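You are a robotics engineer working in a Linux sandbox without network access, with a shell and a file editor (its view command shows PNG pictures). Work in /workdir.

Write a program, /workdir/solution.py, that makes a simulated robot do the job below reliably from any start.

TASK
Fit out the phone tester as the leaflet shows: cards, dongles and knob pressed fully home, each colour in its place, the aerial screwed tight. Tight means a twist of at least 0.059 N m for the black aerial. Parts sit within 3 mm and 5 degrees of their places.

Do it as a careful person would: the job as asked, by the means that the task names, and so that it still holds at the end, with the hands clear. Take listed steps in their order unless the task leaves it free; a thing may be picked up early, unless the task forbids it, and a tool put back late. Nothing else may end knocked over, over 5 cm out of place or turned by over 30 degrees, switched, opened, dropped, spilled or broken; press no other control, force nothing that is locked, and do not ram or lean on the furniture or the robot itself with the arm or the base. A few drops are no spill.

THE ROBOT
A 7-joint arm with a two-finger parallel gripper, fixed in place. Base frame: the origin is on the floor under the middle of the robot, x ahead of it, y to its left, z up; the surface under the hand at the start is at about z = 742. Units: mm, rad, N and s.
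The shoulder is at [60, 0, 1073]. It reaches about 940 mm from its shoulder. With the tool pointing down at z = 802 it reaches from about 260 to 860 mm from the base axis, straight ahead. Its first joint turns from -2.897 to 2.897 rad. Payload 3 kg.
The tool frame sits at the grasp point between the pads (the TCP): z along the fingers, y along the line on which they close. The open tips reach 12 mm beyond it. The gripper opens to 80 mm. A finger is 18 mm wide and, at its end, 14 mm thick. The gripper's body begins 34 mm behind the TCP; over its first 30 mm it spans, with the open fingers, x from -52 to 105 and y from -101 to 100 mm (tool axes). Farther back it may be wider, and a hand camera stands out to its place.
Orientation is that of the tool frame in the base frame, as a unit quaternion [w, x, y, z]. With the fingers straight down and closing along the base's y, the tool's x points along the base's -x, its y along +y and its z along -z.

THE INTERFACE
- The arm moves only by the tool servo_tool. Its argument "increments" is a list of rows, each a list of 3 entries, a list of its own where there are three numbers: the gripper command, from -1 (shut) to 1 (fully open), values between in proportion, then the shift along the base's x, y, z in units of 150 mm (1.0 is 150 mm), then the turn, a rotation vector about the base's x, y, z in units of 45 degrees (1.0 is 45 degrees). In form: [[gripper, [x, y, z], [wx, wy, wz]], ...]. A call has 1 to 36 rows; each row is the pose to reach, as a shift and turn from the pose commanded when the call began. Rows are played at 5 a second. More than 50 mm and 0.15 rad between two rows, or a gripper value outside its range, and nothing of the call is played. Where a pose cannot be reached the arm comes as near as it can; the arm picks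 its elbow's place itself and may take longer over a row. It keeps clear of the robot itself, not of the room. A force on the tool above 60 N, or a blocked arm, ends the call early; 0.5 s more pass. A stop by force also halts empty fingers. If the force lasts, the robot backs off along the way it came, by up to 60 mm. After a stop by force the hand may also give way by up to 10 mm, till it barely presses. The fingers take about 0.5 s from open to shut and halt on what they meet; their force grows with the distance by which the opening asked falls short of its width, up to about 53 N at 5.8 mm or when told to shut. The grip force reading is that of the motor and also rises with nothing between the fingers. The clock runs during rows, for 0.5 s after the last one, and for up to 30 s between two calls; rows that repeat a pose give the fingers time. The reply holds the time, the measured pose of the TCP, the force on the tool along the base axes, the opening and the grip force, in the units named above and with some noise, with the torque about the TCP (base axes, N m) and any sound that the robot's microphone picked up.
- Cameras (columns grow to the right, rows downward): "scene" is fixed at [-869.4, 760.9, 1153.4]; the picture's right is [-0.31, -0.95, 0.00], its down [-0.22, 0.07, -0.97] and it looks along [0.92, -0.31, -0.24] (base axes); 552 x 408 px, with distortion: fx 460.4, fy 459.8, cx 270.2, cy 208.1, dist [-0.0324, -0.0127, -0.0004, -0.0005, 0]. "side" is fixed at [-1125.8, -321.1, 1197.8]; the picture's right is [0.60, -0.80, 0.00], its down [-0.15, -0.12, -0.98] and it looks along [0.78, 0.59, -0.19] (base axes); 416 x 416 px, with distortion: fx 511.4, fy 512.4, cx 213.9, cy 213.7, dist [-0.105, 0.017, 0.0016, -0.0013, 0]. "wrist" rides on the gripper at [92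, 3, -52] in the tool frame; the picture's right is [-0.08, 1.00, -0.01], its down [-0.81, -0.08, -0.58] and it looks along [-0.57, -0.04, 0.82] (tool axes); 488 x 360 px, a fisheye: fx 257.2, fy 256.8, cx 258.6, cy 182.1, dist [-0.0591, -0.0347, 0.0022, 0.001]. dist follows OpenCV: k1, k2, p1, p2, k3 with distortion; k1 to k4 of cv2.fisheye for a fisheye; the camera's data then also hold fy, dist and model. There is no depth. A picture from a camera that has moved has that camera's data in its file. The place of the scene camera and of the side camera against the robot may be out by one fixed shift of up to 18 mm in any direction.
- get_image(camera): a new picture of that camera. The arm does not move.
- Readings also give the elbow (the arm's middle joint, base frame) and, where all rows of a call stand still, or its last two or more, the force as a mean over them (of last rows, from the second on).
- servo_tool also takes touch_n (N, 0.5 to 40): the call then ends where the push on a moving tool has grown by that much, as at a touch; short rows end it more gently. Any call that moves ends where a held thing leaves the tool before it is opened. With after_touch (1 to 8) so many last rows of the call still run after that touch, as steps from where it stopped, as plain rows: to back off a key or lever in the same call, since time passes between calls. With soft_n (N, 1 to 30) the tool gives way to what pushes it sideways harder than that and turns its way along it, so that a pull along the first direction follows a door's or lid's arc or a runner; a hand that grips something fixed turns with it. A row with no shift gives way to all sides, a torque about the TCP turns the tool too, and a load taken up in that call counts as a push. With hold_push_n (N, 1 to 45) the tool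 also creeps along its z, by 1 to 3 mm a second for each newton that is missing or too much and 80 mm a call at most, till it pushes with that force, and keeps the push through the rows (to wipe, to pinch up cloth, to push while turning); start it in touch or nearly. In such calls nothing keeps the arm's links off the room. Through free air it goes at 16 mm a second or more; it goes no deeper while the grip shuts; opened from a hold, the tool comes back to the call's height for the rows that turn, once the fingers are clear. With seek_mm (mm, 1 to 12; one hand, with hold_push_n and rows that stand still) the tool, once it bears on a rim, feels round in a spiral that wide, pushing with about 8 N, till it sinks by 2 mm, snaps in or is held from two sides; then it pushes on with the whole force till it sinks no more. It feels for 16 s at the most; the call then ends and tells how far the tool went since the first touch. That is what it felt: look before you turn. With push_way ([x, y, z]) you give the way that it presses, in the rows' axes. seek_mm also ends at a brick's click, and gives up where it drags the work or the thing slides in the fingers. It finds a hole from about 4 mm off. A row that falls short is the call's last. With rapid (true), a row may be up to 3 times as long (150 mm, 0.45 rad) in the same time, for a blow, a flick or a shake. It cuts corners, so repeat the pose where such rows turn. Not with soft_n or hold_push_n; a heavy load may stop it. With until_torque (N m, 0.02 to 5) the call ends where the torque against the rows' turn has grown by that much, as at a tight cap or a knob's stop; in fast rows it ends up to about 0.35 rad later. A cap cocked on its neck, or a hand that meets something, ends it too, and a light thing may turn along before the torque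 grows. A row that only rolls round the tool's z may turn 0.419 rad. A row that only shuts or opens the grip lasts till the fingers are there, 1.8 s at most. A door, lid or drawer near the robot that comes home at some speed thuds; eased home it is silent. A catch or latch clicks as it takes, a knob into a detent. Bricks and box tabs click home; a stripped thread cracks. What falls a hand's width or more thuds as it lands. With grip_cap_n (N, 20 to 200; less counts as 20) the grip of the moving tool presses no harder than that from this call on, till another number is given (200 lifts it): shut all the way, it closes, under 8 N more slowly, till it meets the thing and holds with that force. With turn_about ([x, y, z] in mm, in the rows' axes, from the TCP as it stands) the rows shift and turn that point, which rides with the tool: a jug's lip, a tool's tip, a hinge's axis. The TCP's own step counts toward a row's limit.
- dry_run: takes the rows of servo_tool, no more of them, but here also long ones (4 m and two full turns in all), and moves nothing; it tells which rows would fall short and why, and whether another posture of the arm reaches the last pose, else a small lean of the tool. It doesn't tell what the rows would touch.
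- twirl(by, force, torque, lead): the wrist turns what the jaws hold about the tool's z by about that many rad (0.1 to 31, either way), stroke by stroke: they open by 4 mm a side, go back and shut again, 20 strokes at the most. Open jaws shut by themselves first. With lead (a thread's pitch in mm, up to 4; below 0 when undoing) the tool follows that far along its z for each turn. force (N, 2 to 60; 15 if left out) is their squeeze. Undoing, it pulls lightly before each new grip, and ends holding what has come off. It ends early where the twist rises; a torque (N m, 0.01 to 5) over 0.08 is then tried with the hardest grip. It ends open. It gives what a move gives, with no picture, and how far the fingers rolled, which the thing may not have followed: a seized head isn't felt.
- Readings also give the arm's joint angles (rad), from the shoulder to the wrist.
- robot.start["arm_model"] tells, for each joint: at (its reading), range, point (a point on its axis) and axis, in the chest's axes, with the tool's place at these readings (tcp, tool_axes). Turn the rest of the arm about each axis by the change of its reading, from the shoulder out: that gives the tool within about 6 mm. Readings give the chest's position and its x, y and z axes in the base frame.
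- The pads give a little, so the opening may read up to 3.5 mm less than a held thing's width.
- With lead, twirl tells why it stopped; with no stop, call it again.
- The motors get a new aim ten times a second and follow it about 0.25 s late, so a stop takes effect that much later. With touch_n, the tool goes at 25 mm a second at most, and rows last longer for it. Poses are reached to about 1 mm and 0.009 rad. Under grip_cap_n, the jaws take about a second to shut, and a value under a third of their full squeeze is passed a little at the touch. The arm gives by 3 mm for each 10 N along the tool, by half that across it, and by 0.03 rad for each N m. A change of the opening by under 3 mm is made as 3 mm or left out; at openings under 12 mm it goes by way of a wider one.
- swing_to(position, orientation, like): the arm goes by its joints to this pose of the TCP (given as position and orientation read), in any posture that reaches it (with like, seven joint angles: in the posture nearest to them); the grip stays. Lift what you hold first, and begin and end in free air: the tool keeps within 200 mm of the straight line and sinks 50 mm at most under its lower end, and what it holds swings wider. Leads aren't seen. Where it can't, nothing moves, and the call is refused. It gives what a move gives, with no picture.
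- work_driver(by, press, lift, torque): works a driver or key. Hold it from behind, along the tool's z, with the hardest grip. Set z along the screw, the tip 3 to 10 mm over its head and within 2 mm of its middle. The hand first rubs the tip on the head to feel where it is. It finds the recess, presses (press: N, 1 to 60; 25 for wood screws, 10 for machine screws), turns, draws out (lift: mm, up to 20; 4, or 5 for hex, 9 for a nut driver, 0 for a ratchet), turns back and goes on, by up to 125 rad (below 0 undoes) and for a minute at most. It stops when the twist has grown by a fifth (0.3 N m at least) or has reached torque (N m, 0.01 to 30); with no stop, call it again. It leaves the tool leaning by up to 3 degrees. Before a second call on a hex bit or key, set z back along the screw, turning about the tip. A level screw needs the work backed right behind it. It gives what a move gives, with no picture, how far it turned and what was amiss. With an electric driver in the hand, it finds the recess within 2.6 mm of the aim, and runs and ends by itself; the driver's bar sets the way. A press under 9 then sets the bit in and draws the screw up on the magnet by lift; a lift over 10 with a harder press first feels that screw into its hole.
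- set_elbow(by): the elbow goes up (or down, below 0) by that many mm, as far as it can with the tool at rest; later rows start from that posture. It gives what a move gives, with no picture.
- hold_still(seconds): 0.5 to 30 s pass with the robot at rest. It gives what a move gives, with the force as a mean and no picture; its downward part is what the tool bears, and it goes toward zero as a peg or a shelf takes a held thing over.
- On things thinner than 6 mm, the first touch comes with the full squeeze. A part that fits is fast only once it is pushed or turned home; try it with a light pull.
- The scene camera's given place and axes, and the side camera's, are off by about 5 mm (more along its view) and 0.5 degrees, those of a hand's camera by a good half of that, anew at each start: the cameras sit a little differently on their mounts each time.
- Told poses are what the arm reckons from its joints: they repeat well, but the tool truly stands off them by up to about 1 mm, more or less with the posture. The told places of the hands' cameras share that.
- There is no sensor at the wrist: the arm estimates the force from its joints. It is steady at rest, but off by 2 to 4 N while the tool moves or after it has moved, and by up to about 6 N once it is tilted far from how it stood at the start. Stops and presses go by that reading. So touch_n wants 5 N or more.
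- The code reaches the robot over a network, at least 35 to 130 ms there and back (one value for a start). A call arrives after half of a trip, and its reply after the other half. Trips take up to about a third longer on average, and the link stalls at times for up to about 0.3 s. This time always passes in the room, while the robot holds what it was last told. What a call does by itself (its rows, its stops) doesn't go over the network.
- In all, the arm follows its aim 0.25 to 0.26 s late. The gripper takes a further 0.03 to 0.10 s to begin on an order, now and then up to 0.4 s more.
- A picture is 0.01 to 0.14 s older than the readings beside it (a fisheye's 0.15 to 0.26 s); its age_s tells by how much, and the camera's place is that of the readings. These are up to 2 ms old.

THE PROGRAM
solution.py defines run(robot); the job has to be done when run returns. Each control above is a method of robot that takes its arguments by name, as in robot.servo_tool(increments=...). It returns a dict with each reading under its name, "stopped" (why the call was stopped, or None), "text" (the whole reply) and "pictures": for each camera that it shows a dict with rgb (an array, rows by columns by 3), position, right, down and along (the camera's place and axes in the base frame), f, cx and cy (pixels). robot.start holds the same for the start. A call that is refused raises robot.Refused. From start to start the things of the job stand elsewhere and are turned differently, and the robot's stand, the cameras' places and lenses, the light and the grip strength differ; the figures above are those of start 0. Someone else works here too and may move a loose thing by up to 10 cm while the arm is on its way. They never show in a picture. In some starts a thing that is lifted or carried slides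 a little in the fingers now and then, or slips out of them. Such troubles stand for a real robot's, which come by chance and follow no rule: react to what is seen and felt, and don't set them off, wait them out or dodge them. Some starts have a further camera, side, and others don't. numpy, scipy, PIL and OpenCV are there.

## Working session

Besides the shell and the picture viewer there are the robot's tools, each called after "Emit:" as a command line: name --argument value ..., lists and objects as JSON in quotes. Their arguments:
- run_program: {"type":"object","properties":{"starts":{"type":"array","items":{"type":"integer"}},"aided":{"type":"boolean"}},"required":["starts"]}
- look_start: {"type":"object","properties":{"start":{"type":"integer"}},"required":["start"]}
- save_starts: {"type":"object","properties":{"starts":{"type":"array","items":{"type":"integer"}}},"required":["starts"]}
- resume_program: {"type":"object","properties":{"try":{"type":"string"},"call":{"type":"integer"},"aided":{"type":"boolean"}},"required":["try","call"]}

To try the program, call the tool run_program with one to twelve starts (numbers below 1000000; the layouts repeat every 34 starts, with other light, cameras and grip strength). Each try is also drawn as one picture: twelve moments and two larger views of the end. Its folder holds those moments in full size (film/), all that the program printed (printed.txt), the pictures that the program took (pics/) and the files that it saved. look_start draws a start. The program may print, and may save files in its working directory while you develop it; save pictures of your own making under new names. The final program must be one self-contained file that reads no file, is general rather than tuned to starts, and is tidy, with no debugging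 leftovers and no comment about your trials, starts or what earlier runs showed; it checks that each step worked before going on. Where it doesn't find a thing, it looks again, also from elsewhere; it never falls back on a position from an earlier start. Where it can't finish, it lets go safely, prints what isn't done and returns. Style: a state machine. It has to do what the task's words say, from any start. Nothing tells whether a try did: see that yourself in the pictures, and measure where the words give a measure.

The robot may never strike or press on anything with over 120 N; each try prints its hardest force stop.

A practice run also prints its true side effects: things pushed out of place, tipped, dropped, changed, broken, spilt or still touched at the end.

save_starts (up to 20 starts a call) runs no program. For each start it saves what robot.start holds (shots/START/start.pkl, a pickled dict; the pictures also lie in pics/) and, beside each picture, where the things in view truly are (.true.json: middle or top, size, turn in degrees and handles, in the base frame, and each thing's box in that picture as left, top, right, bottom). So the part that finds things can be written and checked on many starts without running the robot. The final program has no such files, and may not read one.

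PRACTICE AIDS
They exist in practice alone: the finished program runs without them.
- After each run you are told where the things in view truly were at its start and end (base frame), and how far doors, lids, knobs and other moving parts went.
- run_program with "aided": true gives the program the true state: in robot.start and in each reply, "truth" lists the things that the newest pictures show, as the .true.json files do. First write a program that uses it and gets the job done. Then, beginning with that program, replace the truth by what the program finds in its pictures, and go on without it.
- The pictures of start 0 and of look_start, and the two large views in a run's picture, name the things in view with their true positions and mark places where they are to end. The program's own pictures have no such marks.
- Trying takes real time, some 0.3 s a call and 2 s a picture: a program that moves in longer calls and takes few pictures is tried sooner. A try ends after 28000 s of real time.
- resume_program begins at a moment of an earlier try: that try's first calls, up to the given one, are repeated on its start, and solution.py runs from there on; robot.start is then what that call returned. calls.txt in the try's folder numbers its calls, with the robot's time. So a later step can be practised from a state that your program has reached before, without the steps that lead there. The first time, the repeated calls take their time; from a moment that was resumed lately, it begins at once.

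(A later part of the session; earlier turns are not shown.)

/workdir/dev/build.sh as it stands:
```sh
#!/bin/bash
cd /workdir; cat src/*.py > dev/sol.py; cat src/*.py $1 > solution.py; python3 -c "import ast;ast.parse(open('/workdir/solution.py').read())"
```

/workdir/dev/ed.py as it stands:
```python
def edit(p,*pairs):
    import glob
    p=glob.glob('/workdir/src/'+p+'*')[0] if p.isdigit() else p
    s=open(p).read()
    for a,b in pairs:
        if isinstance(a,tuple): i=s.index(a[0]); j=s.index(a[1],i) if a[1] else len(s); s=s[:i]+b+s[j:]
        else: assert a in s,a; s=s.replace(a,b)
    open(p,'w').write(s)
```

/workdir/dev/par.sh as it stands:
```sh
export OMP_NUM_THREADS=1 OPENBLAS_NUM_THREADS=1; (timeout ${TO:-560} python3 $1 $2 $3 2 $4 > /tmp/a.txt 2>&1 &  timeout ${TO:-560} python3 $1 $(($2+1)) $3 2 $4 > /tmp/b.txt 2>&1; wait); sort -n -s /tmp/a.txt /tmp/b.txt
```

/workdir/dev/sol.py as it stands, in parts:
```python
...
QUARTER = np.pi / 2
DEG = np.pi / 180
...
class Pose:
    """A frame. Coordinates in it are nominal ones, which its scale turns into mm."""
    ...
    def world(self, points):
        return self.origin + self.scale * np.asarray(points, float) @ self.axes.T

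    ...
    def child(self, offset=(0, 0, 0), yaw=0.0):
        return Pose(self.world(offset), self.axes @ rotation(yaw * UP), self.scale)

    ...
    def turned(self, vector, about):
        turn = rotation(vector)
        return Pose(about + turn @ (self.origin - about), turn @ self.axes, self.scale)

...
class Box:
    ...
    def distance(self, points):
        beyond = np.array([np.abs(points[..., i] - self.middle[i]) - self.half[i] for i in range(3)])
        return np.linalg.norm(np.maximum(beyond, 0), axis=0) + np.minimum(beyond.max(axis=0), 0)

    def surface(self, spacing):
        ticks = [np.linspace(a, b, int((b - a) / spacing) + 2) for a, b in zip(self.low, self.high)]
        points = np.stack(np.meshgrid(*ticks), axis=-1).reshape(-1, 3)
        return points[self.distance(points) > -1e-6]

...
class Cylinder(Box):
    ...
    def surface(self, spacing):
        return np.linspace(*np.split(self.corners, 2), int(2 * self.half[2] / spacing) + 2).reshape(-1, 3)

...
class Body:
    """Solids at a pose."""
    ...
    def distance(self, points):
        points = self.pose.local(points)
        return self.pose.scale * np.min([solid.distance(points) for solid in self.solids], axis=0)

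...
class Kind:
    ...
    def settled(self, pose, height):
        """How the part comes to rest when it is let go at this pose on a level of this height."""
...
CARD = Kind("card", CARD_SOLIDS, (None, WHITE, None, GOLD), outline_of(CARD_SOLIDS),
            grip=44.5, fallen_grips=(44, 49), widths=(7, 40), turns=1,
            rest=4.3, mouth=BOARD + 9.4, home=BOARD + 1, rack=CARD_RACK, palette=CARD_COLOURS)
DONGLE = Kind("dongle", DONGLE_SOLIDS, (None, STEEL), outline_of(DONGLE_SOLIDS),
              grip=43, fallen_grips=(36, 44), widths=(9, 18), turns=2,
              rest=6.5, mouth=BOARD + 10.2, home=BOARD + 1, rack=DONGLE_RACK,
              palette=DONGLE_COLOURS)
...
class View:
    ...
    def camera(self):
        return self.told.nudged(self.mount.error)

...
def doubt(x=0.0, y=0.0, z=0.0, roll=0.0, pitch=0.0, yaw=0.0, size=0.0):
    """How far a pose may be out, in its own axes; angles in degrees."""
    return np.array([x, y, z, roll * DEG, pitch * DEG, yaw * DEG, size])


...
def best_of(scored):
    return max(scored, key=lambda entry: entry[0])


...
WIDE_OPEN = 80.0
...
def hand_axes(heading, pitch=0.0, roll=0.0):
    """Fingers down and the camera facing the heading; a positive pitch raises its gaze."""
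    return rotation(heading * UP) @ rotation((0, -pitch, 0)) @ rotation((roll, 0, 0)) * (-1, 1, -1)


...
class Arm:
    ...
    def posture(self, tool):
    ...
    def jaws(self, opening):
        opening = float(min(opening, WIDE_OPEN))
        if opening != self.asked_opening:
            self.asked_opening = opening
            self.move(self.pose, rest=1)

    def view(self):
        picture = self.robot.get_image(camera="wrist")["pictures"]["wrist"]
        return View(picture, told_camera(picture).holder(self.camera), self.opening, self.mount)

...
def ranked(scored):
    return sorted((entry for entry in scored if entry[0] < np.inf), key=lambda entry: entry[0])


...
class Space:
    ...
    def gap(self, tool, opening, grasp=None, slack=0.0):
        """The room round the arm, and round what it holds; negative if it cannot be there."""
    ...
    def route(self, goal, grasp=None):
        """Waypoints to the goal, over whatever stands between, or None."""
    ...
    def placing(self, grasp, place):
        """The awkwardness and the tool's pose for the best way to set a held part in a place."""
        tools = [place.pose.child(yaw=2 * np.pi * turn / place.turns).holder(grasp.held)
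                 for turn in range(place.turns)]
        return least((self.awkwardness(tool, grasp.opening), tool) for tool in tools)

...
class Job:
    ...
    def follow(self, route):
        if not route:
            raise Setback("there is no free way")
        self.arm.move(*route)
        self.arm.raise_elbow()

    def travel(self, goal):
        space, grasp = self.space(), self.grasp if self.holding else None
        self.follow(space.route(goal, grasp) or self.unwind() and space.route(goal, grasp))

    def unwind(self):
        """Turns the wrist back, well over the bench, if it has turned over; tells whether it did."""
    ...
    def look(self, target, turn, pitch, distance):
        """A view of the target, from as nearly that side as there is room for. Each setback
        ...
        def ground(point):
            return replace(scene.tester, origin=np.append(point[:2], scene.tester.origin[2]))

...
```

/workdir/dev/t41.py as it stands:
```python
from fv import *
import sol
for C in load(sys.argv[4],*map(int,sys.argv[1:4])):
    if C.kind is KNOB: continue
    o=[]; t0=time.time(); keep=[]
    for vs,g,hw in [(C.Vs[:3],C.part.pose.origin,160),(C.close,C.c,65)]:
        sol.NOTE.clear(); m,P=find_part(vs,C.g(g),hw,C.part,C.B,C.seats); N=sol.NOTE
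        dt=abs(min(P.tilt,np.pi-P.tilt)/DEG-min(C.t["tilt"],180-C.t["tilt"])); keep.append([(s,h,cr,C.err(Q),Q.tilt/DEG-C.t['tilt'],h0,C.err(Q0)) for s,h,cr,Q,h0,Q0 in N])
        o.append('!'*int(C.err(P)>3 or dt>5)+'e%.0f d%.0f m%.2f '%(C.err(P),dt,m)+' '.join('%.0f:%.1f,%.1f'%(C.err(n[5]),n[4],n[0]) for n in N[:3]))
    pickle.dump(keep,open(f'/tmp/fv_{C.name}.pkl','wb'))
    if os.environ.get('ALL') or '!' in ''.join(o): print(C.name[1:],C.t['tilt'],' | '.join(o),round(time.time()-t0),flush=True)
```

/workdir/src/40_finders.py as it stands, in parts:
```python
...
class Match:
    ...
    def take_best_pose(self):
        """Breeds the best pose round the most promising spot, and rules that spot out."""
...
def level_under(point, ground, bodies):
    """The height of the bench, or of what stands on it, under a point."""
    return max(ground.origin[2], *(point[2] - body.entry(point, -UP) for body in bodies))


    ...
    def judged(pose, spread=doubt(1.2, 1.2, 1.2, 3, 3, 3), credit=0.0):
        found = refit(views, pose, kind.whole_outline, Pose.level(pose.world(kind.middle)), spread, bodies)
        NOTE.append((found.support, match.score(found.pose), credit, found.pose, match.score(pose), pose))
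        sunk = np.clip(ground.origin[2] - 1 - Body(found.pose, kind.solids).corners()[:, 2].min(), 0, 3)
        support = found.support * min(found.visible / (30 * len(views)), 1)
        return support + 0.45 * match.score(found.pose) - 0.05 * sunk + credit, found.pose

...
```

View /workdir/v/a.png

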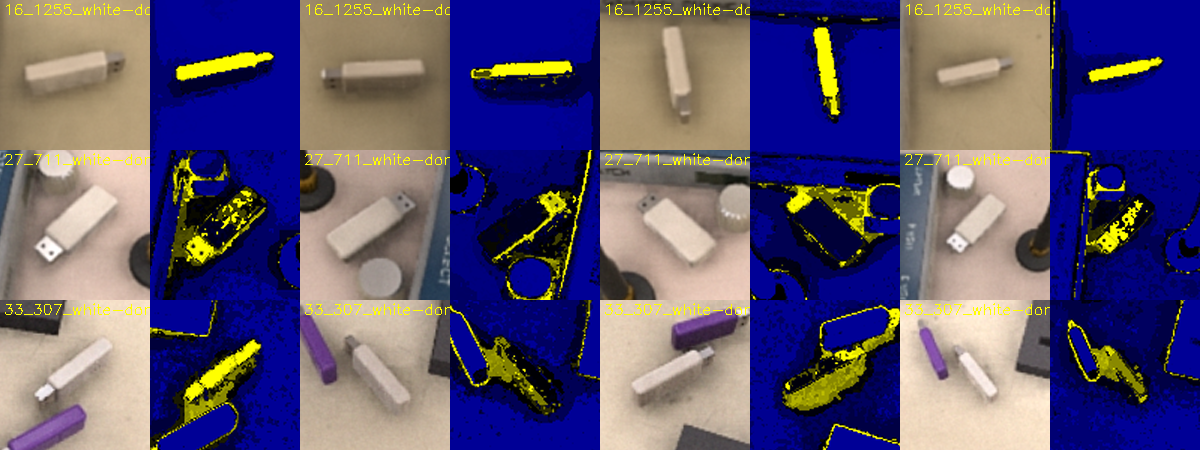

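```bash
cd /workdir/dev; python3 - <<'E'
from ed import edit
edit('40',(('    merit, rough = best_of(judged','NOTE = []'),'''    _, rough = best_of(judged(pose) for pose in [match.take_best_pose() for _ in range(3)] + cocked)
    middle = rough.world(kind.middle)
    level = level_under(middle, ground, bodies)
    alike = [rough.turned(np.pi * axis, middle) for axis in (np.zeros(3), *rough.axes.T)]
    propped = any(body.distance(Body(rough, kind.solids).surface()).min() < 5 for body in bodies)
    found = ([judged(pose, credit=-0.1 * (not propped)) for pose in alike]
             + [judged(kind.settled(pose, level), doubt(1.5, 1.5, 0.3, yaw=4), 0.12) for pose in alike]
             + [judged(pose, doubt(0.5, 0.5, 1.5, 1, 1), 0.17) for pose in seated])
    if best_of(found)[0] < 1:       # its colour tells little, so its edges have to lead
        lying = [Pose(middle, hand_axes(yaw * DEG, QUARTER), ground.scale).child(-kind.middle, roll)
                 for yaw in range(0, 360, 30) for roll in (0, QUARTER)]
        found += [judged(kind.settled(pose, level), doubt(8, 8, 0.3, yaw=8), 0.12) for pose in lying]
    return best_of(found)


'''))
E
bash build.sh dev/tail.py; set -f; ALL=1 bash -f par.sh t41.py 0 99 '024_16_1[123][5689]*white*,025_33_307*,025_27_711*' | sed -E 's/ [0-9]+:[-0-9.]+,[0-9.]+ [0-9]+:[-0-9.]+,[0-9.]+ (\||[0-9]+$)/ \1/g'
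```

```text
24_16_1156_white-dongle 0 e2 d1 m1.47 2:0.8,1.0 | e2 d0 m1.39 2:0.7,0.9 10
24_16_1255_white-dongle 90 e2 d0 m1.01 3:0.3,0.8 | e2 d0 m0.99 2:0.4,0.8 18
24_16_1356_white-dongle 90 e1 d0 m0.90 13:0.1,0.6 | e2 d0 m0.91 6:0.2,0.4 23
24_16_1188_white-dongle 107 !e7 d17 m0.73 12:0.2,0.5 | e2 d0 m0.96 2:0.2,0.9 19
24_16_1290_white-dongle 90 e1 d0 m0.94 3:0.3,0.6 | e2 d0 m0.94 2:0.4,0.6 23
25_33_307_white-dongle 90 e1 d0 m1.08 13:0.8,0.5 | e1 d0 m1.13 11:0.6,0.5 21
25_27_711_white-dongle 90 e2 d0 m1.10 7:0.7,0.5 | !e18 d0 m0.64 19:0.4,0.4 17
```

```bash
cd /workdir/dev; python3 - <<'E'
from ed import edit
edit('70',(('    def look(self','    def hover'),'''    def look(self, target, turn, pitch, distance, earlier=()):
        """A view of the target, from as nearly that side as there is room for, and unlike the
        earlier ones. Each setback moves the viewpoint a little."""
        arm, space, gazes = self.arm, self.space(), []
        self.unwind()
        arm.jaws(WIDE_OPEN)
        heading = self.scene.tester.yaw + QUARTER + turn + 0.25 * np.sin(2 * self.setbacks[self.part])
        for swerve, tilt, back in itertools.product(np.arange(-180, 180, 20) * DEG, (0, 0.2, -0.2, 0.4, 0.6),
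                                                    (0, 50, 120)):
            axes = hand_axes(heading + swerve, pitch + tilt)
            gaze = Pose(target - axes @ arm.camera.world((0, 0, distance + back)), axes)
            repeats = any(view.camera.axes[:, 2] @ axes @ arm.camera.axes[:, 2] > 0.88 for view in earlier)
            gazes.append((abs(swerve) + 2 * abs(tilt) + 0.006 * back + 3 * repeats, gaze))
        routes = (space.route(gaze) for _, gaze in ranked(gazes) if space.gap(gaze, WIDE_OPEN) > 18)
        self.follow(next(filter(None, routes), None))
        return arm.view()

    def look_round(self, target, distance):
        views = []
        for turn in np.array([-95, 0, 95]) * DEG * np.sign(self.arm.posture(self.arm.pose).roll):
            views.append(self.look(target, turn, 0, distance, views))
        return views

'''),('merit > 0.68 - 0.02 * self','merit > 0.8 - 0.03 * self'))
E
bash build.sh dev/tail.py; cd ../runs; grep -n "stopped in row.*60\|arm was\|fell short" 025*/log.txt | grep "##" | cut -c1-170
```

```text
025_start30/log.txt:94:## INSERT blue card: the arm fell short
025_start30/log.txt:102:## INSERT blue card: the arm fell short
025_start30/log.txt:109:## INSERT blue card: the arm fell short
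025_start31/log.txt:99:## PICK blue card: the arm was stopped in row 1: the force on the tool passed its limit at 60 N (the readings are from after the stop); the command
025_start33/log.txt:81:## PICK blue card: the arm was stopped in row 1: the force on the tool passed its limit at 60 N (the readings are from after the stop); the command
```

```bash
cd /workdir/runs; sed -n '80,100p' 025_start30/log.txt | grep -v get_i | cut -c1-260; echo; sed -n '92,99p' 025_start31/log.txt | cut -c1-150; sed -n '74,80p' 025_start33/log.txt | cut -c1-150; cd ..; python3 dev/story.py '025*' | grep -E "card|car |ca |start" | cut -c1-330
```

```text
98 PICK blue card servo  t 181.5 [ -62.4 -130.8   50.2]  F [ 0.1 -2.5  3.1] w 53.5 q7 -0.55/-1.19 el 49  
99 PICK blue card servo touch_n t 183.9 [ -61.4 -130.7   18.8]  F [ 0.6 -3.   1.9] w 53.5 q7 -0.53/-1.20 el 51  
100 PICK blue card servo  t 185.1 [ -62.5 -131.5   19.8]  F [ 1.2 -2.6  1.9] w 53.5 q7 -0.52/-1.19 el 51  
101 PICK blue card servo  t 186.3 [ -61.9 -130.2   19.9]  F [ 0.6 -2.6  2.1] w 53.5 q7 -0.53/-1.20 el 51  
102 PICK blue card servo touch_n t 188.5 [ -61.7 -131.6   15.4]  F [ 0.3 -2.4  2.9] w 53.5 q7 -0.52/-1.20 el 52 stopped in row 8: the force on the tool changed by as much as was asked 
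103 PICK blue card servo  t 189.7 [ -61.3 -130.8   15.5]  F [ 0.1 -2.3  2.5] w 40.6 q7 -0.52/-1.20 el 51  
104 PICK blue card servo  t 191.5 [ -61.8 -131.4   50.2] foot[174.  -16.6  31.2] F [ 0.  -3.2  2.6] w 40.6 q7 -0.55/-1.19 el 44  
106 CARRY blue card servo  t 196.6 [-190.1 -103.    97.5] foot[ 0.1 -0.2 41.1] F [ 0.5 -1.4 -0.4] w 40.6 q7 1.97/0.77 el 70  
107 CARRY blue card set_e by t 198.0 [-190.4 -102.9   96.7] foot[-0.2 -0.1 40.3] F [ 0.2 -1.3  0. ] w 40.6 q7 2.04/0.78 el 41  {'out of reach, approached as far as the arm can': 'row 1'}
109 INSERT blue card servo touch_n t 199.8 [-190.7 -102.5   86.1] foot[-0.5  0.3 29.7] F [-0.  -1.9  0.2] w 40.6 q7 2.07/0.77 el 49  
110 INSERT blue card servo  t 200.9 [-189.8 -102.9   84.8] foot[ 0.4 -0.  28.4] F [-0.5 -1.9  0.3] w 40.6 q7 2.08/0.77 el 49  
111 INSERT blue card servo  t 202.2 [-189.8 -102.8   84.8] foot[ 0.4 -0.  28.4] F [-0.5 -1.8  0.3] w 40.6 q7 2.07/0.78 el 49  
112 INSERT blue card servo touch_n t 205.0 [-190.3 -103.    73.4] foot[ 0.  -0.1 17. ] F [ 0.  -0.5 -0.1] w 40.6 q7 2.07/0.78 el 73  {'out of reach, approached as far as the arm can': "row 11 (row 11: the arm would meet the robot's body; short by 4.0 mm and 0.
## INSERT blue card: the arm fell short
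113 RECOVER blue card servo  t 207.0 [-190.5 -102.7  108.1] foot[-0.2  0.  51.7] F [-0.1 -1.2 -0.8] w 40.6 q7 1.96/0.78 el 58  
115 CARRY blue card servo  t 208.7 [-189.7 -103.2   97.9] foot[ 0.3 -0.5 41.5] F [-0.6 -1.  -0.1] w 40.6 q7 2.00/0.77 el 62  
117 INSERT blue card servo touch_n t 210.6 [-190.4 -102.6   84.7] foot[-0.1  0.2 28.3] F [ 0.5 -1.1  0.2] w 40.6 q7 2.04/0.78 el 67  
118 INSERT blue card servo  t 211.8 [-190.2 -102.5   85.6] foot[-0.1  0.3 29.2] F [ 0.6 -1.2 -0. ] w 40.6 q7 2.04/0.77 el 67  
119 INSERT blue card servo  t 213.0 [-190.2 -102.5   85.6] foot[-0.1  0.3 29.2] F [ 0.6 -1.1 -0. ] w 40.6 q7 2.04/0.77 el 67  

120 PICK blue card get_i
121 PICK blue card servo  t 222.0 [-124.8  -82.9   51.1]  F [-2.   0.9  0.3] w 69.8 q7 0.65/0.98 el 5  
122 PICK blue card servo touch_n t 224.3 [-124.3  -85.3   19.4]  F [ 1.  -0.3 -1.5] w 69.8 q7 0.63/0.99 el 5  
123 PICK blue card servo  t 225.5 [-124.9  -83.8   19.8]  F [-1. -0. -1.] w 69.8 q7 0.63/0.99 el 4  
124 PICK blue card servo  t 226.7 [-123.9  -84.1   19.7]  F [-0.7  0.8 -0.8] w 69.8 q7 0.63/0.98 el 5  
125 PICK blue card servo touch_n t 228.7 [-123.8  -84.9   15.6]  F [-0.8  0.5  0.4] w 69.8 q7 0.62/0.98 el 4 stopped in row 8: the force on the tool c
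126 PICK blue card servo  t 230.1 [-123.   -82.8   22.3]  F [ 0.7 -0.3 11.8] w 52.3 q7 0.63/0.98 el 5 stopped in row 1: the force on the tool passed i
## PICK blue card: the arm was stopped in row 1: the force on the tool passed its limit at 60 N (the readings are from after the stop); the commanded 
92 PICK blue card get_i
93 PICK blue card servo  t 179.5 [ -40.8 -153.    50.6]  F [-1.  -1.  -0.4] w 60.6 q7 -0.48/-0.83 el -13  
94 PICK blue card servo touch_n t 181.9 [ -39.3 -153.8   18.7]  F [-2.2  0.6 -0.2] w 60.6 q7 -0.45/-0.83 el -14  
95 PICK blue card servo  t 183.1 [ -39.3 -153.8   18.8]  F [-2.   0.6 -0.1] w 60.6 q7 -0.45/-0.83 el -14  
96 PICK blue card servo  t 184.2 [ -40.5 -153.1   19.6]  F [-1.9  0.9 -0.2] w 60.6 q7 -0.46/-0.83 el -13  
97 PICK blue card servo touch_n t 186.3 [ -39.5 -153.4   15.4]  F [-2.2  0.3  0.8] w 60.6 q7 -0.45/-0.83 el -13 stopped in row 7: the force on the too
98 PICK blue card servo  t 187.2 [ -38.9 -151.3   19.3]  F [-2.1  0.2  4.2] w 9.0 q7 -0.44/-0.82 el -12 stopped in row 1: the force on the tool passed
025_start6
025_start10
   red card p0w7 DROP @-47,-6,38t85 p-48w39s
025_start26
   black ca p0w7 DROP
025_start27
   red card p0w7 DROP @-259,-83,2t86 p100w56s>lie @-28,-170,2t86 p86w41s>lie @-40,-119,2t86 p40w41s CA:slip swing @-15,-109,2t86 p-58w41s>rest PI:nogrip swing @-27,-161,2t86 p-58w41s>rest slid p0w7 slid
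   green ca p0w7 DROP @-67,120,2t86 drag90 @-153,97,2t86 p100w56s>lie CA:slip @-43,-103,2t86 p-58w41s PI:slip @-36,-101,2t86 p-71w44s>lie @-41,-113,2t86 p-65w41s slid
025_start28
   green ca p0w7 DROP @-197,-43,34t57 p18w7
025_start29
   black ca p0w7 DROP FI:notfound*
025_start30
   blue car p0w7 DROP @-137,-108,16t121 p-122w48>lie @-37,-114,2t86 p35w42s>rest IN:the arm fell short IN:the arm fell short IN:the arm fell short @-92,-156,2t86 p-63w42s
   black ca p0w7 DROP @-128,44,2t86 push80 @-128,46,2t86 push70 @-128,47,2t86 push70 @-109,101,2t86 p-86w48s>lie @-39,-113,2t86 p-78w42s CA:slip @-5,12,38t112 p-112w41s>lie @-37,-118,2t86 p40w42s>rest p0w7
025_start31
   blue car p0w7 DROP @-118,-83,2t86 p-112w62s>lie PI:the arm was stopped in row 1: the force  @-110,-131,2t86 p86w41s>lie @-39,-117,2t86 p38w41s>rest p0w7
025_start32
   red card p0w7 DROP @-127,60,3t86 p45w56s>lie @-106,-121,2t86 p-75w40s swing @-40,29,52t2
025_start33
   blue car p0w7 DROP @31,-1,35t98 p-132w54>lie @-42,-158,2t86 p-105w53s>lie PI:the arm was stopped in row 1: the force  @-21,-152,2t86 p-58w38s
```

```bash
cd /workdir/dev; python3 - <<'E'
from ed import edit
edit('60',('drag_cost = 200 if self.part.kind.is_round else 15 * (1 + len(self.part.misgrips))','drag_cost = {CARD: -70, DONGLE: 15}.get(self.part.kind, 200) + 15 * len(self.part.misgrips)'))
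edit('70',('''        self.tries += 1
        _, tool''','''        _, tool'''),
('''        self.travel(self.space().placing(grasp''','''        self.tries += 1
        self.travel(self.space().placing(grasp'''),('pitch=4)) if self.tries % 2','pitch=4)) if self.tries == 2'),
('''        if self.holding and self.tries >= 3:
''','''        if self.holding and self.tries >= 3:
            part.misgrips.append(self.grasp.held)
'''))
E
bash build.sh dev/tail.py
```

```text
(no output)
```

Emit:
run_program --starts '[45,46,48,49,41,57,37,58,42,54]' --aided true

```text
start 45: the program ran to its end; ended at 1248 s after 636 calls; force stops 0; side effects: pt aerial on the floor; picture: runs/026_start45/film.png
truly, at the start (base frame, mm): green test card middle [602.0, -91.0, 764.0], turned 9.0 degrees; red test card middle [647.0, -84.0, 764.0], turned -171.0 degrees; black test card middle [514.0, -104.0, 764.0], turned 9.0 degrees; blue test card middle [558.0, -97.0, 764.0], turned 9.0 degrees; yellow dongle middle [616.0, -463.0, 767.0], turned 9.0 degrees; orange dongle middle [660.0, -456.0, 767.0], turned 9.0 degrees; white dongle middle [571.0, -470.0, 767.0], turned 9.0 degrees; purple dongle middle [705.0, -449.0, 767.0], turned 9.0 degrees; black aerial middle [493.0, -343.0, 779.0], turned -77.0 degrees; silver knob middle [441.0, -171.0, 744.0], turned 15.0 degrees
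truly, at the end (base frame, mm): green test card middle [647.0, -200.0, 787.0], turned -81.0 degrees; red test card middle [652.0, -235.0, 787.0], turned -81.0 degrees; black test card middle [658.0, -270.0, 787.0], turned -81.0 degrees; blue test card middle [664.0, -305.0, 787.0], turned -81.0 degrees; yellow dongle middle [584.0, -210.0, 787.0], turned -81.0 degrees; orange dongle middle [590.0, -245.0, 787.0], turned 99.0 degrees; white dongle middle [597.0, -280.0, 787.0], turned -81.0 degrees; purple dongle middle [603.0, -314.0, 787.0], turned -81.0 degrees; black aerial middle [71.0, -420.0, 2.0], turned -84.0 degrees; silver knob middle [612.0, -355.0, 773.0], turned 104.0 degrees; tester leaflet middle [925.0, -269.0, 865.0], turned -93.0 degrees; duster middle [666.0, -627.0, 757.0], its own corners [[681.0, -658.0, 737.0], [743.0, -587.0, 737.0], [739.0, -641.0, 757.0], [569.0, -670.0, 737.0]], 19% lying open
11 setbacks; ['aerial'] ['The tester is fitted out.']

start 46: the program ran to its end; ended at 1580 s after 733 calls; force stops 3, the hardest at 85 N; side effects: none; picture: runs/026_start46/film.png
truly, at the start (base frame, mm): green test card middle [533.0, -73.0, 763.0], turned 15.0 degrees; red test card middle [623.0, -50.0, 763.0], turned 15.0 degrees; black test card middle [668.0, -38.0, 763.0], turned -165.0 degrees; blue test card middle [579.0, -61.0, 763.0], turned 15.0 degrees; yellow dongle middle [718.0, -407.0, 765.0], turned 15.0 degrees; orange dongle middle [763.0, -395.0, 765.0], turned 15.0 degrees; white dongle middle [627.0, -431.0, 765.0], turned 15.0 degrees; purple dongle middle [673.0, -419.0, 765.0], turned 15.0 degrees; black aerial middle [542.0, -304.0, 778.0], turned -75.0 degrees; silver knob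 middle [756.0, -356.0, 742.0], turned -103.0 degrees
truly, at the end (base frame, mm): green test card middle [679.0, -152.0, 786.0], turned -75.0 degrees; red test card middle [766.0, -69.0, 736.0], turned 129.0 degrees; black test card middle [696.0, -222.0, 787.0], turned -75.0 degrees; blue test card middle [706.0, -258.0, 787.0], turned -75.0 degrees; yellow dongle middle [687.0, -276.0, 765.0], turned 173.0 degrees; orange dongle middle [625.0, -204.0, 786.0], turned 105.0 degrees; white dongle middle [634.0, -239.0, 786.0], turned 105.0 degrees; purple dongle middle [673.0, -419.0, 765.0], turned 15.0 degrees; black aerial middle [723.0, -298.0, 806.0], turned 2.0 degrees; silver knob middle [756.0, -356.0, 742.0], turned -103.0 degrees; tester leaflet middle [914.0, -186.0, 862.0], turned -96.0 degrees; duster middle [740.0, -578.0, 755.0], its own corners [[758.0, -607.0, 735.0], [813.0, -529.0, 735.0], [814.0, -584.0, 755.0], [648.0, -630.0, 735.0]], 19% lying open
22 setbacks; ['yellow dongle', 'purple dongle', 'knob'] ['The tester is fitted out.']

start 48: the program ran to its end; ended at 964 s after 495 calls; force stops 0; side effects: none; picture: runs/026_start48/film.png
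truly, at the start (base frame, mm): green test card middle [285.0, 602.0, 773.0], turned 81.0 degrees; red test card middle [278.0, 556.0, 773.0], turned 81.0 degrees; black test card middle [292.0, 649.0, 773.0], turned -99.0 degrees; blue test card middle [271.0, 509.0, 773.0], turned 81.0 degrees; yellow dongle middle [644.0, 500.0, 775.0], turned 81.0 degrees; purple dongle middle [658.0, 594.0, 775.0], turned 81.0 degrees; white dongle middle [637.0, 453.0, 775.0], turned 81.0 degrees; orange dongle middle [651.0, 547.0, 775.0], turned 81.0 degrees; black aerial middle [478.0, 432.0, 788.0], turned -4.0 degrees; silver knob middle [317.0, 694.0, 751.0], turned -55.0 degrees
truly, at the end (base frame, mm): green test card middle [400.0, 612.0, 796.0], turned -9.0 degrees; red test card middle [436.0, 607.0, 796.0], turned -9.0 degrees; black test card middle [473.0, 602.0, 796.0], turned -9.0 degrees; blue test card middle [510.0, 596.0, 797.0], turned -9.0 degrees; yellow dongle middle [390.0, 548.0, 796.0], turned -8.0 degrees; purple dongle middle [427.0, 542.0, 796.0], turned 171.0 degrees; white dongle middle [463.0, 537.0, 796.0], turned -9.0 degrees; orange dongle middle [500.0, 531.0, 796.0], turned -9.0 degrees; black aerial middle [553.0, 596.0, 816.0], turned 15.0 degrees; silver knob middle [543.0, 529.0, 782.0], turned 65.0 degrees; tester leaflet middle [564.0, 836.0, 886.0], turned -8.0 degrees; duster middle [816.0, 499.0, 764.0], its own corners [[850.0, 505.0, 744.0], [801.0, 585.0, 745.0], [851.0, 565.0, 764.0], [827.0, 395.0, 744.0]], 19% lying open
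7 setbacks;  ['The tester is fitted out.']

start 49: the program ran to its end; ended at 612 s after 318 calls; force stops 0; side effects: none; picture: runs/026_start49/film.png
truly, at the start (base frame, mm): green test card middle [93.0, 630.0, 758.0], turned 98.0 degrees; red test card middle [106.0, 545.0, 758.0], turned 98.0 degrees; black test card middle [99.0, 588.0, 758.0], turned 98.0 degrees; blue test card middle [87.0, 674.0, 758.0], turned -82.0 degrees; yellow dongle middle [453.0, 727.0, 761.0], turned 98.0 degrees; orange dongle middle [459.0, 684.0, 761.0], turned 98.0 degrees; white dongle middle [472.0, 598.0, 761.0], turned 98.0 degrees; purple dongle middle [466.0, 641.0, 761.0], turned 98.0 degrees; black aerial middle [329.0, 517.0, 773.0], turned 13.0 degrees; silver knob middle [467.0, 518.0, 739.0], turned 20.0 degrees
truly, at the end (base frame, mm): green test card middle [206.0, 674.0, 780.0], turned 8.0 degrees; red test card middle [240.0, 679.0, 780.0], turned 8.0 degrees; black test card middle [273.0, 684.0, 780.0], turned 8.0 degrees; blue test card middle [307.0, 689.0, 781.0], turned 8.0 degrees; yellow dongle middle [215.0, 614.0, 781.0], turned 9.0 degrees; orange dongle middle [249.0, 619.0, 780.0], turned 9.0 degrees; white dongle middle [282.0, 624.0, 781.0], turned 8.0 degrees; purple dongle middle [316.0, 629.0, 780.0], turned 8.0 degrees; black aerial middle [346.0, 700.0, 799.0], turned 180.0 degrees; silver knob middle [355.0, 638.0, 768.0], turned 134.0 degrees; tester leaflet middle [196.0, 864.0, 856.0], turned 13.0 degrees; duster middle [631.0, 688.0, 753.0], its own corners [[662.0, 703.0, 732.0], [591.0, 766.0, 733.0], [646.0, 761.0, 753.0], [672.0, 591.0, 732.0]], 19% lying open
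2 setbacks;  ['The tester is fitted out.']

start 41: the program ran to its end; ended at 1718 s after 896 calls; force stops 0; side effects: none; picture: runs/026_start41/film.png
truly, at the start (base frame, mm): green test card middle [183.0, 633.0, 773.0], turned 94.0 degrees; red test card middle [180.0, 677.0, 773.0], turned -86.0 degrees; black test card middle [190.0, 544.0, 773.0], turned 94.0 degrees; blue test card middle [187.0, 589.0, 773.0], turned 94.0 degrees; yellow dongle middle [559.0, 571.0, 776.0], turned -86.0 degrees; orange dongle middle [552.0, 660.0, 776.0], turned 94.0 degrees; white dongle middle [556.0, 615.0, 776.0], turned -86.0 degrees; purple dongle middle [549.0, 705.0, 776.0], turned 94.0 degrees; black aerial middle [418.0, 507.0, 788.0], turned 4.0 degrees; silver knob middle [615.0, 688.0, 753.0], turned -29.0 degrees
truly, at the end (base frame, mm): green test card middle [298.0, 668.0, 796.0], turned 4.0 degrees; red test card middle [332.0, 670.0, 797.0], turned 4.0 degrees; black test card middle [367.0, 673.0, 796.0], turned 4.0 degrees; blue test card middle [402.0, 675.0, 796.0], turned 4.0 degrees; yellow dongle middle [302.0, 606.0, 796.0], turned 5.0 degrees; orange dongle middle [336.0, 609.0, 796.0], turned 4.0 degrees; white dongle middle [372.0, 612.0, 796.0], turned -177.0 degrees; purple dongle middle [406.0, 613.0, 796.0], turned -176.0 degrees; black aerial middle [442.0, 685.0, 815.0], turned 50.0 degrees; silver knob middle [615.0, 688.0, 753.0], turned -29.0 degrees; tester leaflet middle [357.0, 930.0, 888.0], turned -11.0 degrees; duster middle [724.0, 651.0, 767.0], its own corners [[756.0, 664.0, 746.0], [690.0, 732.0, 747.0], [744.0, 723.0, 767.0], [758.0, 552.0, 746.0]], 19% lying open
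12 setbacks; ['knob'] ['The tester is fitted out.']

start 57: the program ran to its end; ended at 1268 s after 650 calls; force stops 0; side effects: none; picture: runs/026_start57/film.png
truly, at the start (base frame, mm): green test card middle [497.0, 554.0, 763.0], turned 59.0 degrees; red test card middle [450.0, 474.0, 763.0], turned 59.0 degrees; black test card middle [521.0, 594.0, 763.0], turned -121.0 degrees; blue test card middle [474.0, 515.0, 763.0], turned 59.0 degrees; yellow dongle middle [792.0, 326.0, 766.0], turned 59.0 degrees; orange dongle middle [816.0, 366.0, 766.0], turned 59.0 degrees; white dongle middle [839.0, 406.0, 766.0], turned -121.0 degrees; purple dongle middle [768.0, 286.0, 766.0], turned -121.0 degrees; black aerial middle [618.0, 317.0, 779.0], turned -31.0 degrees; silver knob middle [686.0, 346.0, 742.0], turned -81.0 degrees
truly, at the end (base frame, mm): green test card middle [608.0, 520.0, 787.0], turned -31.0 degrees; red test card middle [640.0, 501.0, 787.0], turned -31.0 degrees; black test card middle [671.0, 483.0, 787.0], turned -31.0 degrees; blue test card middle [703.0, 465.0, 787.0], turned -31.0 degrees; yellow dongle middle [575.0, 465.0, 786.0], turned -31.0 degrees; orange dongle middle [607.0, 446.0, 786.0], turned 149.0 degrees; white dongle middle [639.0, 428.0, 786.0], turned -31.0 degrees; purple dongle middle [670.0, 410.0, 786.0], turned 149.0 degrees; black aerial middle [742.0, 448.0, 807.0], turned -54.0 degrees; silver knob middle [708.0, 391.0, 773.0], turned -172.0 degrees; tester leaflet middle [861.0, 640.0, 864.0], turned -11.0 degrees; duster middle [951.0, 260.0, 755.0], its own corners [[985.0, 253.0, 735.0], [969.0, 346.0, 736.0], [1009.0, 308.0, 755.0], [923.0, 159.0, 735.0]],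 19% lying open
9 setbacks; ['aerial'] ['The tester is fitted out.']

start 37: the program ran to its end; ended at 819 s after 389 calls; force stops 0; side effects: none; picture: runs/026_start37/film.png
truly, at the start (base frame, mm): green test card middle [109.0, 578.0, 764.0], turned 92.0 degrees; red test card middle [110.0, 535.0, 764.0], turned -88.0 degrees; black test card middle [108.0, 621.0, 764.0], turned -88.0 degrees; blue test card middle [112.0, 491.0, 764.0], turned -88.0 degrees; yellow dongle middle [477.0, 632.0, 766.0], turned 92.0 degrees; purple dongle middle [480.0, 546.0, 766.0], turned 92.0 degrees; white dongle middle [481.0, 503.0, 766.0], turned 92.0 degrees; orange dongle middle [479.0, 589.0, 766.0], turned 92.0 degrees; black aerial middle [338.0, 443.0, 778.0], turned 2.0 degrees; silver knob middle [543.0, 479.0, 745.0], turned 60.0 degrees
truly, at the end (base frame, mm): green test card middle [227.0, 608.0, 786.0], turned 2.0 degrees; red test card middle [260.0, 609.0, 786.0], turned 2.0 degrees; black test card middle [294.0, 610.0, 785.0], turned 2.0 degrees; blue test card middle [328.0, 611.0, 787.0], turned 2.0 degrees; yellow dongle middle [229.0, 548.0, 785.0], turned 2.0 degrees; purple dongle middle [262.0, 549.0, 785.0], turned 2.0 degrees; white dongle middle [296.0, 550.0, 786.0], turned 2.0 degrees; orange dongle middle [330.0, 551.0, 786.0], turned 2.0 degrees; black aerial middle [367.0, 618.0, 804.0], turned 35.0 degrees; silver knob middle [369.0, 556.0, 773.0], turned 13.0 degrees; tester leaflet middle [263.0, 839.0, 861.0], turned 6.0 degrees; duster middle [650.0, 574.0, 758.0], its own corners [[682.0, 586.0, 738.0], [619.0, 656.0, 738.0], [673.0, 645.0, 758.0], [680.0, 473.0, 738.0]], 19% lying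 open
4 setbacks;  ['The tester is fitted out.']

start 58: the program ran to its end; ended at 1153 s after 609 calls; force stops 0; side effects: none; picture: runs/026_start58/film.png
truly, at the start (base frame, mm): green test card middle [55.0, 566.0, 771.0], turned -86.0 degrees; red test card middle [49.0, 660.0, 771.0], turned 94.0 degrees; black test card middle [58.0, 517.0, 771.0], turned -86.0 degrees; blue test card middle [52.0, 612.0, 771.0], turned -86.0 degrees; yellow dongle middle [424.0, 588.0, 774.0], turned 94.0 degrees; purple dongle middle [419.0, 683.0, 774.0], turned 94.0 degrees; white dongle middle [422.0, 636.0, 774.0], turned -86.0 degrees; orange dongle middle [427.0, 541.0, 774.0], turned -86.0 degrees; black aerial middle [282.0, 474.0, 787.0], turned -2.0 degrees; silver knob middle [287.0, 531.0, 750.0], turned 27.0 degrees; tester leaflet middle [182.0, 872.0, 865.0], turned -4.0 degrees
truly, at the end (base frame, mm): green test card middle [162.0, 647.0, 795.0], turned 4.0 degrees; red test card middle [199.0, 649.0, 795.0], turned 4.0 degrees; black test card middle [236.0, 652.0, 796.0], turned 4.0 degrees; blue test card middle [273.0, 654.0, 795.0], turned 4.0 degrees; yellow dongle middle [166.0, 581.0, 795.0], turned -177.0 degrees; purple dongle middle [203.0, 583.0, 795.0], turned 3.0 degrees; white dongle middle [240.0, 585.0, 795.0], turned -177.0 degrees; orange dongle middle [277.0, 588.0, 795.0], turned 4.0 degrees; black aerial middle [316.0, 663.0, 815.0], turned -134.0 degrees; silver knob middle [358.0, 502.0, 753.0], turned -117.0 degrees; tester leaflet middle [182.0, 872.0, 865.0], turned -4.0 degrees; duster middle [593.0, 624.0, 763.0], its own corners [[625.0, 636.0, 743.0], [560.0, 705.0, 743.0],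 [614.0, 695.0, 763.0], [626.0, 524.0, 743.0]], 19% lying open
10 setbacks; ['knob'] ['The tester is fitted out.']

start 42: the program ran to its end; ended at 1092 s after 534 calls; force stops 0; side effects: none; picture: runs/026_start42/film.png
truly, at the start (base frame, mm): green test card middle [92.0, 588.0, 770.0], turned 101.0 degrees; red test card middle [100.0, 541.0, 770.0], turned 101.0 degrees; black test card middle [83.0, 634.0, 770.0], turned 101.0 degrees; blue test card middle [74.0, 680.0, 770.0], turned -79.0 degrees; yellow dongle middle [464.0, 609.0, 773.0], turned 101.0 degrees; orange dongle middle [447.0, 702.0, 773.0], turned 101.0 degrees; white dongle middle [455.0, 656.0, 773.0], turned 101.0 degrees; purple dongle middle [438.0, 749.0, 773.0], turned 101.0 degrees; black aerial middle [340.0, 531.0, 786.0], turned 4.0 degrees; silver knob middle [450.0, 518.0, 749.0], turned 156.0 degrees
truly, at the end (base frame, mm): green test card middle [188.0, 681.0, 794.0], turned 11.0 degrees; red test card middle [224.0, 688.0, 794.0], turned 11.0 degrees; black test card middle [261.0, 695.0, 793.0], turned 11.0 degrees; blue test card middle [297.0, 702.0, 794.0], turned 11.0 degrees; yellow dongle middle [200.0, 617.0, 793.0], turned 11.0 degrees; orange dongle middle [236.0, 623.0, 793.0], turned -170.0 degrees; white dongle middle [273.0, 630.0, 793.0], turned 11.0 degrees; purple dongle middle [310.0, 637.0, 794.0], turned 11.0 degrees; black aerial middle [338.0, 716.0, 813.0], turned -169.0 degrees; silver knob middle [351.0, 649.0, 780.0], turned -150.0 degrees; tester leaflet middle [229.0, 879.0, 879.0], turned 11.0 degrees; duster middle [618.0, 711.0, 762.0], its own corners [[649.0, 728.0, 741.0], [575.0, 788.0,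 742.0], [630.0, 785.0, 762.0], [664.0, 617.0, 741.0]], 19% lying open
5 setbacks;  ['The tester is fitted out.']

start 54: the program ran to its end; ended at 1729 s after 845 calls; force stops 0; side effects: none; picture: runs/026_start54/film.png
truly, at the start (base frame, mm): green test card middle [83.0, 593.0, 767.0], turned 91.0 degrees; red test card middle [83.0, 548.0, 767.0], turned -89.0 degrees; black test card middle [84.0, 501.0, 767.0], turned -89.0 degrees; blue test card middle [82.0, 640.0, 767.0], turned -89.0 degrees; yellow dongle middle [453.0, 601.0, 770.0], turned 91.0 degrees; orange dongle middle [452.0, 647.0, 770.0], turned 91.0 degrees; white dongle middle [454.0, 508.0, 770.0], turned 91.0 degrees; purple dongle middle [453.0, 554.0, 770.0], turned 91.0 degrees; black aerial middle [310.0, 455.0, 782.0], turned 1.0 degrees; silver knob middle [338.0, 400.0, 746.0], turned -155.0 degrees
truly, at the end (base frame, mm): green test card middle [196.0, 623.0, 791.0], turned 1.0 degrees; red test card middle [232.0, 624.0, 790.0], turned 1.0 degrees; black test card middle [268.0, 625.0, 790.0], turned 1.0 degrees; blue test card middle [305.0, 625.0, 790.0], turned 1.0 degrees; yellow dongle middle [197.0, 559.0, 790.0], turned 1.0 degrees; orange dongle middle [233.0, 559.0, 790.0], turned -179.0 degrees; white dongle middle [269.0, 560.0, 790.0], turned 1.0 degrees; purple dongle middle [305.0, 561.0, 790.0], turned 1.0 degrees; black aerial middle [346.0, 632.0, 810.0], turned -24.0 degrees; silver knob middle [348.0, 565.0, 777.0], turned -51.0 degrees; tester leaflet middle [316.0, 803.0, 879.0], turned -8.0 degrees; duster middle [623.0, 582.0, 759.0], its own corners [[656.0, 593.0, 739.0], [594.0, 664.0, 740.0], [647.0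, 652.0, 759.0], [652.0, 481.0, 739.0]], 19% lying open
8 setbacks;  ['The tester is fitted out.']
```

```bash
cd /workdir; python3 dev/story.py '026*' | cut -c1-620
```

```text
026_start37
   blue car p0w7 DROP @-182,-72,27t86 p-58w38s slid
   knob p0w20 DROP @238,-133,11t93 p-60w20s slid
   aerial p0w8 DROP @43,-20,32t92(ERR2 s1.24) push60 @46,-87,20t116 p-88w8s IN:notin
026_start41
   black ca p0w7 DROP FI:notfound @-75,-144,3t86 p86w45s>lie @-40,-118,3t86 p38w39s>rest p0w7
   green ca p0w7 DROP @-133,-43,2t86 p86w39s>lie @-40,-118,2t86 p-58w39s>rest slid p0w7
   orange d p10w18 DROP @-65,-151,4t90 p-90w47s>lie @-37,-114,4t90 p-60w18s
   white do p0w9 DROP @37,-105,4t90 p-90w50s>lie @100,-115,4t90 p40w18s
   knob CH:noroom FI:notfound* swing FI:notfound*
   aerial p0w8 DROP @3,-123,6t92 p-78w32s>lie @-48,-108,6t92 p-63w8s
026_start42
   black ca p0w7 DROP FI:notfound @-182,3,31t16 p-7w7
   purple d p-25w9 DROP @136,39,4t90 p165w50s>lie PI:nogrip @134,58,4t90 drag160 @135,-96,4t90 p-90w52s>lie @101,-113,4t90 p48w18s
   knob p0w22 DROP @143,-172,7t0 p0w22
026_start45
   green ca p0w7 DROP @-187,29,27t86 p-45w39s
   yellow d p0w9 DROP @51,-14,30t90 p105w17s>lie @-41,-116,4t90 p-70w18s
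   white do p0w9 CA:slip @119,-25,5t90(ERR2 s1.48) p-75w25s>lie @104,-116,4t90 p40w18s
   purple d p0w9 IN:notin
   knob p0w21 DROP @53,-49,33t4 p-30w21
   aerial p0w8 DROP FI:notfound*
026_start46
   red card p0w7 DROP @-190,4,32t29(ERR2 s1.09) p12w7
   green ca p0w7 DROP @-49,19,51t179 drag50 @-49,19,50t179 drag50 @-49,19,50t179 drag50 @-49,19,50t179 drag50 @-49,19,50t179 drag50 @-55,52,50t179 push20 @-57,139,20t89 p-89w10>lie @-47,-114,20t89 p-72w7>rest p0w7
   yellow d p0w9 DROP @26,-15,31t90(ERR5 s1.4) p105w49s>lie PI:the arm was stopped in row 5: the force  RE:the arm was stopped in row 6: the force  RE:the arm was stopped in row 6: the force  RE:slip
   orange d p5w18 IN:notin slid
   purple d CH:noroom @176,-42,30t1 CH:noroom*
   knob CH:noroom @137,52,8t0 CH:noroom*
   aerial p0w9 DROP @44,-90,38t0 p0w9
026_start48
   green ca p0w7 DROP @-303,-23,2t86 p-58w41s>rest slid p0w7
   knob p0w22 DROP @14,-18,37t85 p-83w27s>lie @107,-118,10t93 p-65w22 IN:notin
   aerial p0w9 DROP @-45,-119,6t92 p122w11s>lie LA:slip @105,-128,6t92 p72w9s slid IN:notin CA:slip swing @73,36,73t0
026_start49
   red card p0w7 DROP @-180,-48,26t86 p-63w38s
   knob p0w20 DROP @143,-129,7t0 p0w20
026_start54
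   blue car p0w7 DROP @-130,54,24t179 drag110 @-142,85,3t86 p-71w44s>lie PI:nogrip @-144,88,3t86 p70w55s>lie CA:slip @-132,-39,3t86 drag70 @-132,-107,3t86 p-58w40s
   black ca p0w7 DROP @-128,-25,3t86 drag90 @-122,-82,2t86 p86w47s>lie @-37,-118,3t86 p-63w40s
   red card p0w7 DROP @-123,-20,6t94 p-165w49s>lie @-36,-118,3t86 p-75w40s
   orange d p0w18 @-40,-34,57t1
   white do p0w9 DROP @64,-102,8t90 p-90w8>lie @100,-118,8t90 p40w9
   aerial p0w9 DROP @133,13,6t92 push130 @134,-1,6t92 push120 @145,-115,6t92 p78w15s>lie @-48,-117,6t92 p-73w9s SC:moved @73,35,73t0
026_start57
   yellow d p-5w9 DROP @131,-28,4t90 p75w43s>lie @-47,-118,4t90 p-72w18s
   white do p40w18 IN:it went down beside its place
   knob p0w22 DROP @54,-105,10t93 p-97w25>lie @96,-133,10t93 p-58w22s
   aerial p5w9 slid SC:nottight @73,36,73t1 SC:nottight @73,35,73t0 SC:nottight @74,35,73t0 SC:nottight @74,36,72t0 SC:nottight
026_start58
   yellow d p0w9 DROP @179,-53,21t90 p-70w19s
   orange d p0w9 PI:moved @174,-93,31t16 p0w9 DROP @80,-103,9t90 p105w15>lie @98,-163,9t90 p38w9
   knob p10w22 DROP FI:notfound* @58,-111,10t93 p-94w27>lie FI:notfound
   aerial p0w9 DROP @-24,-204,6t92 p-68w9s
```

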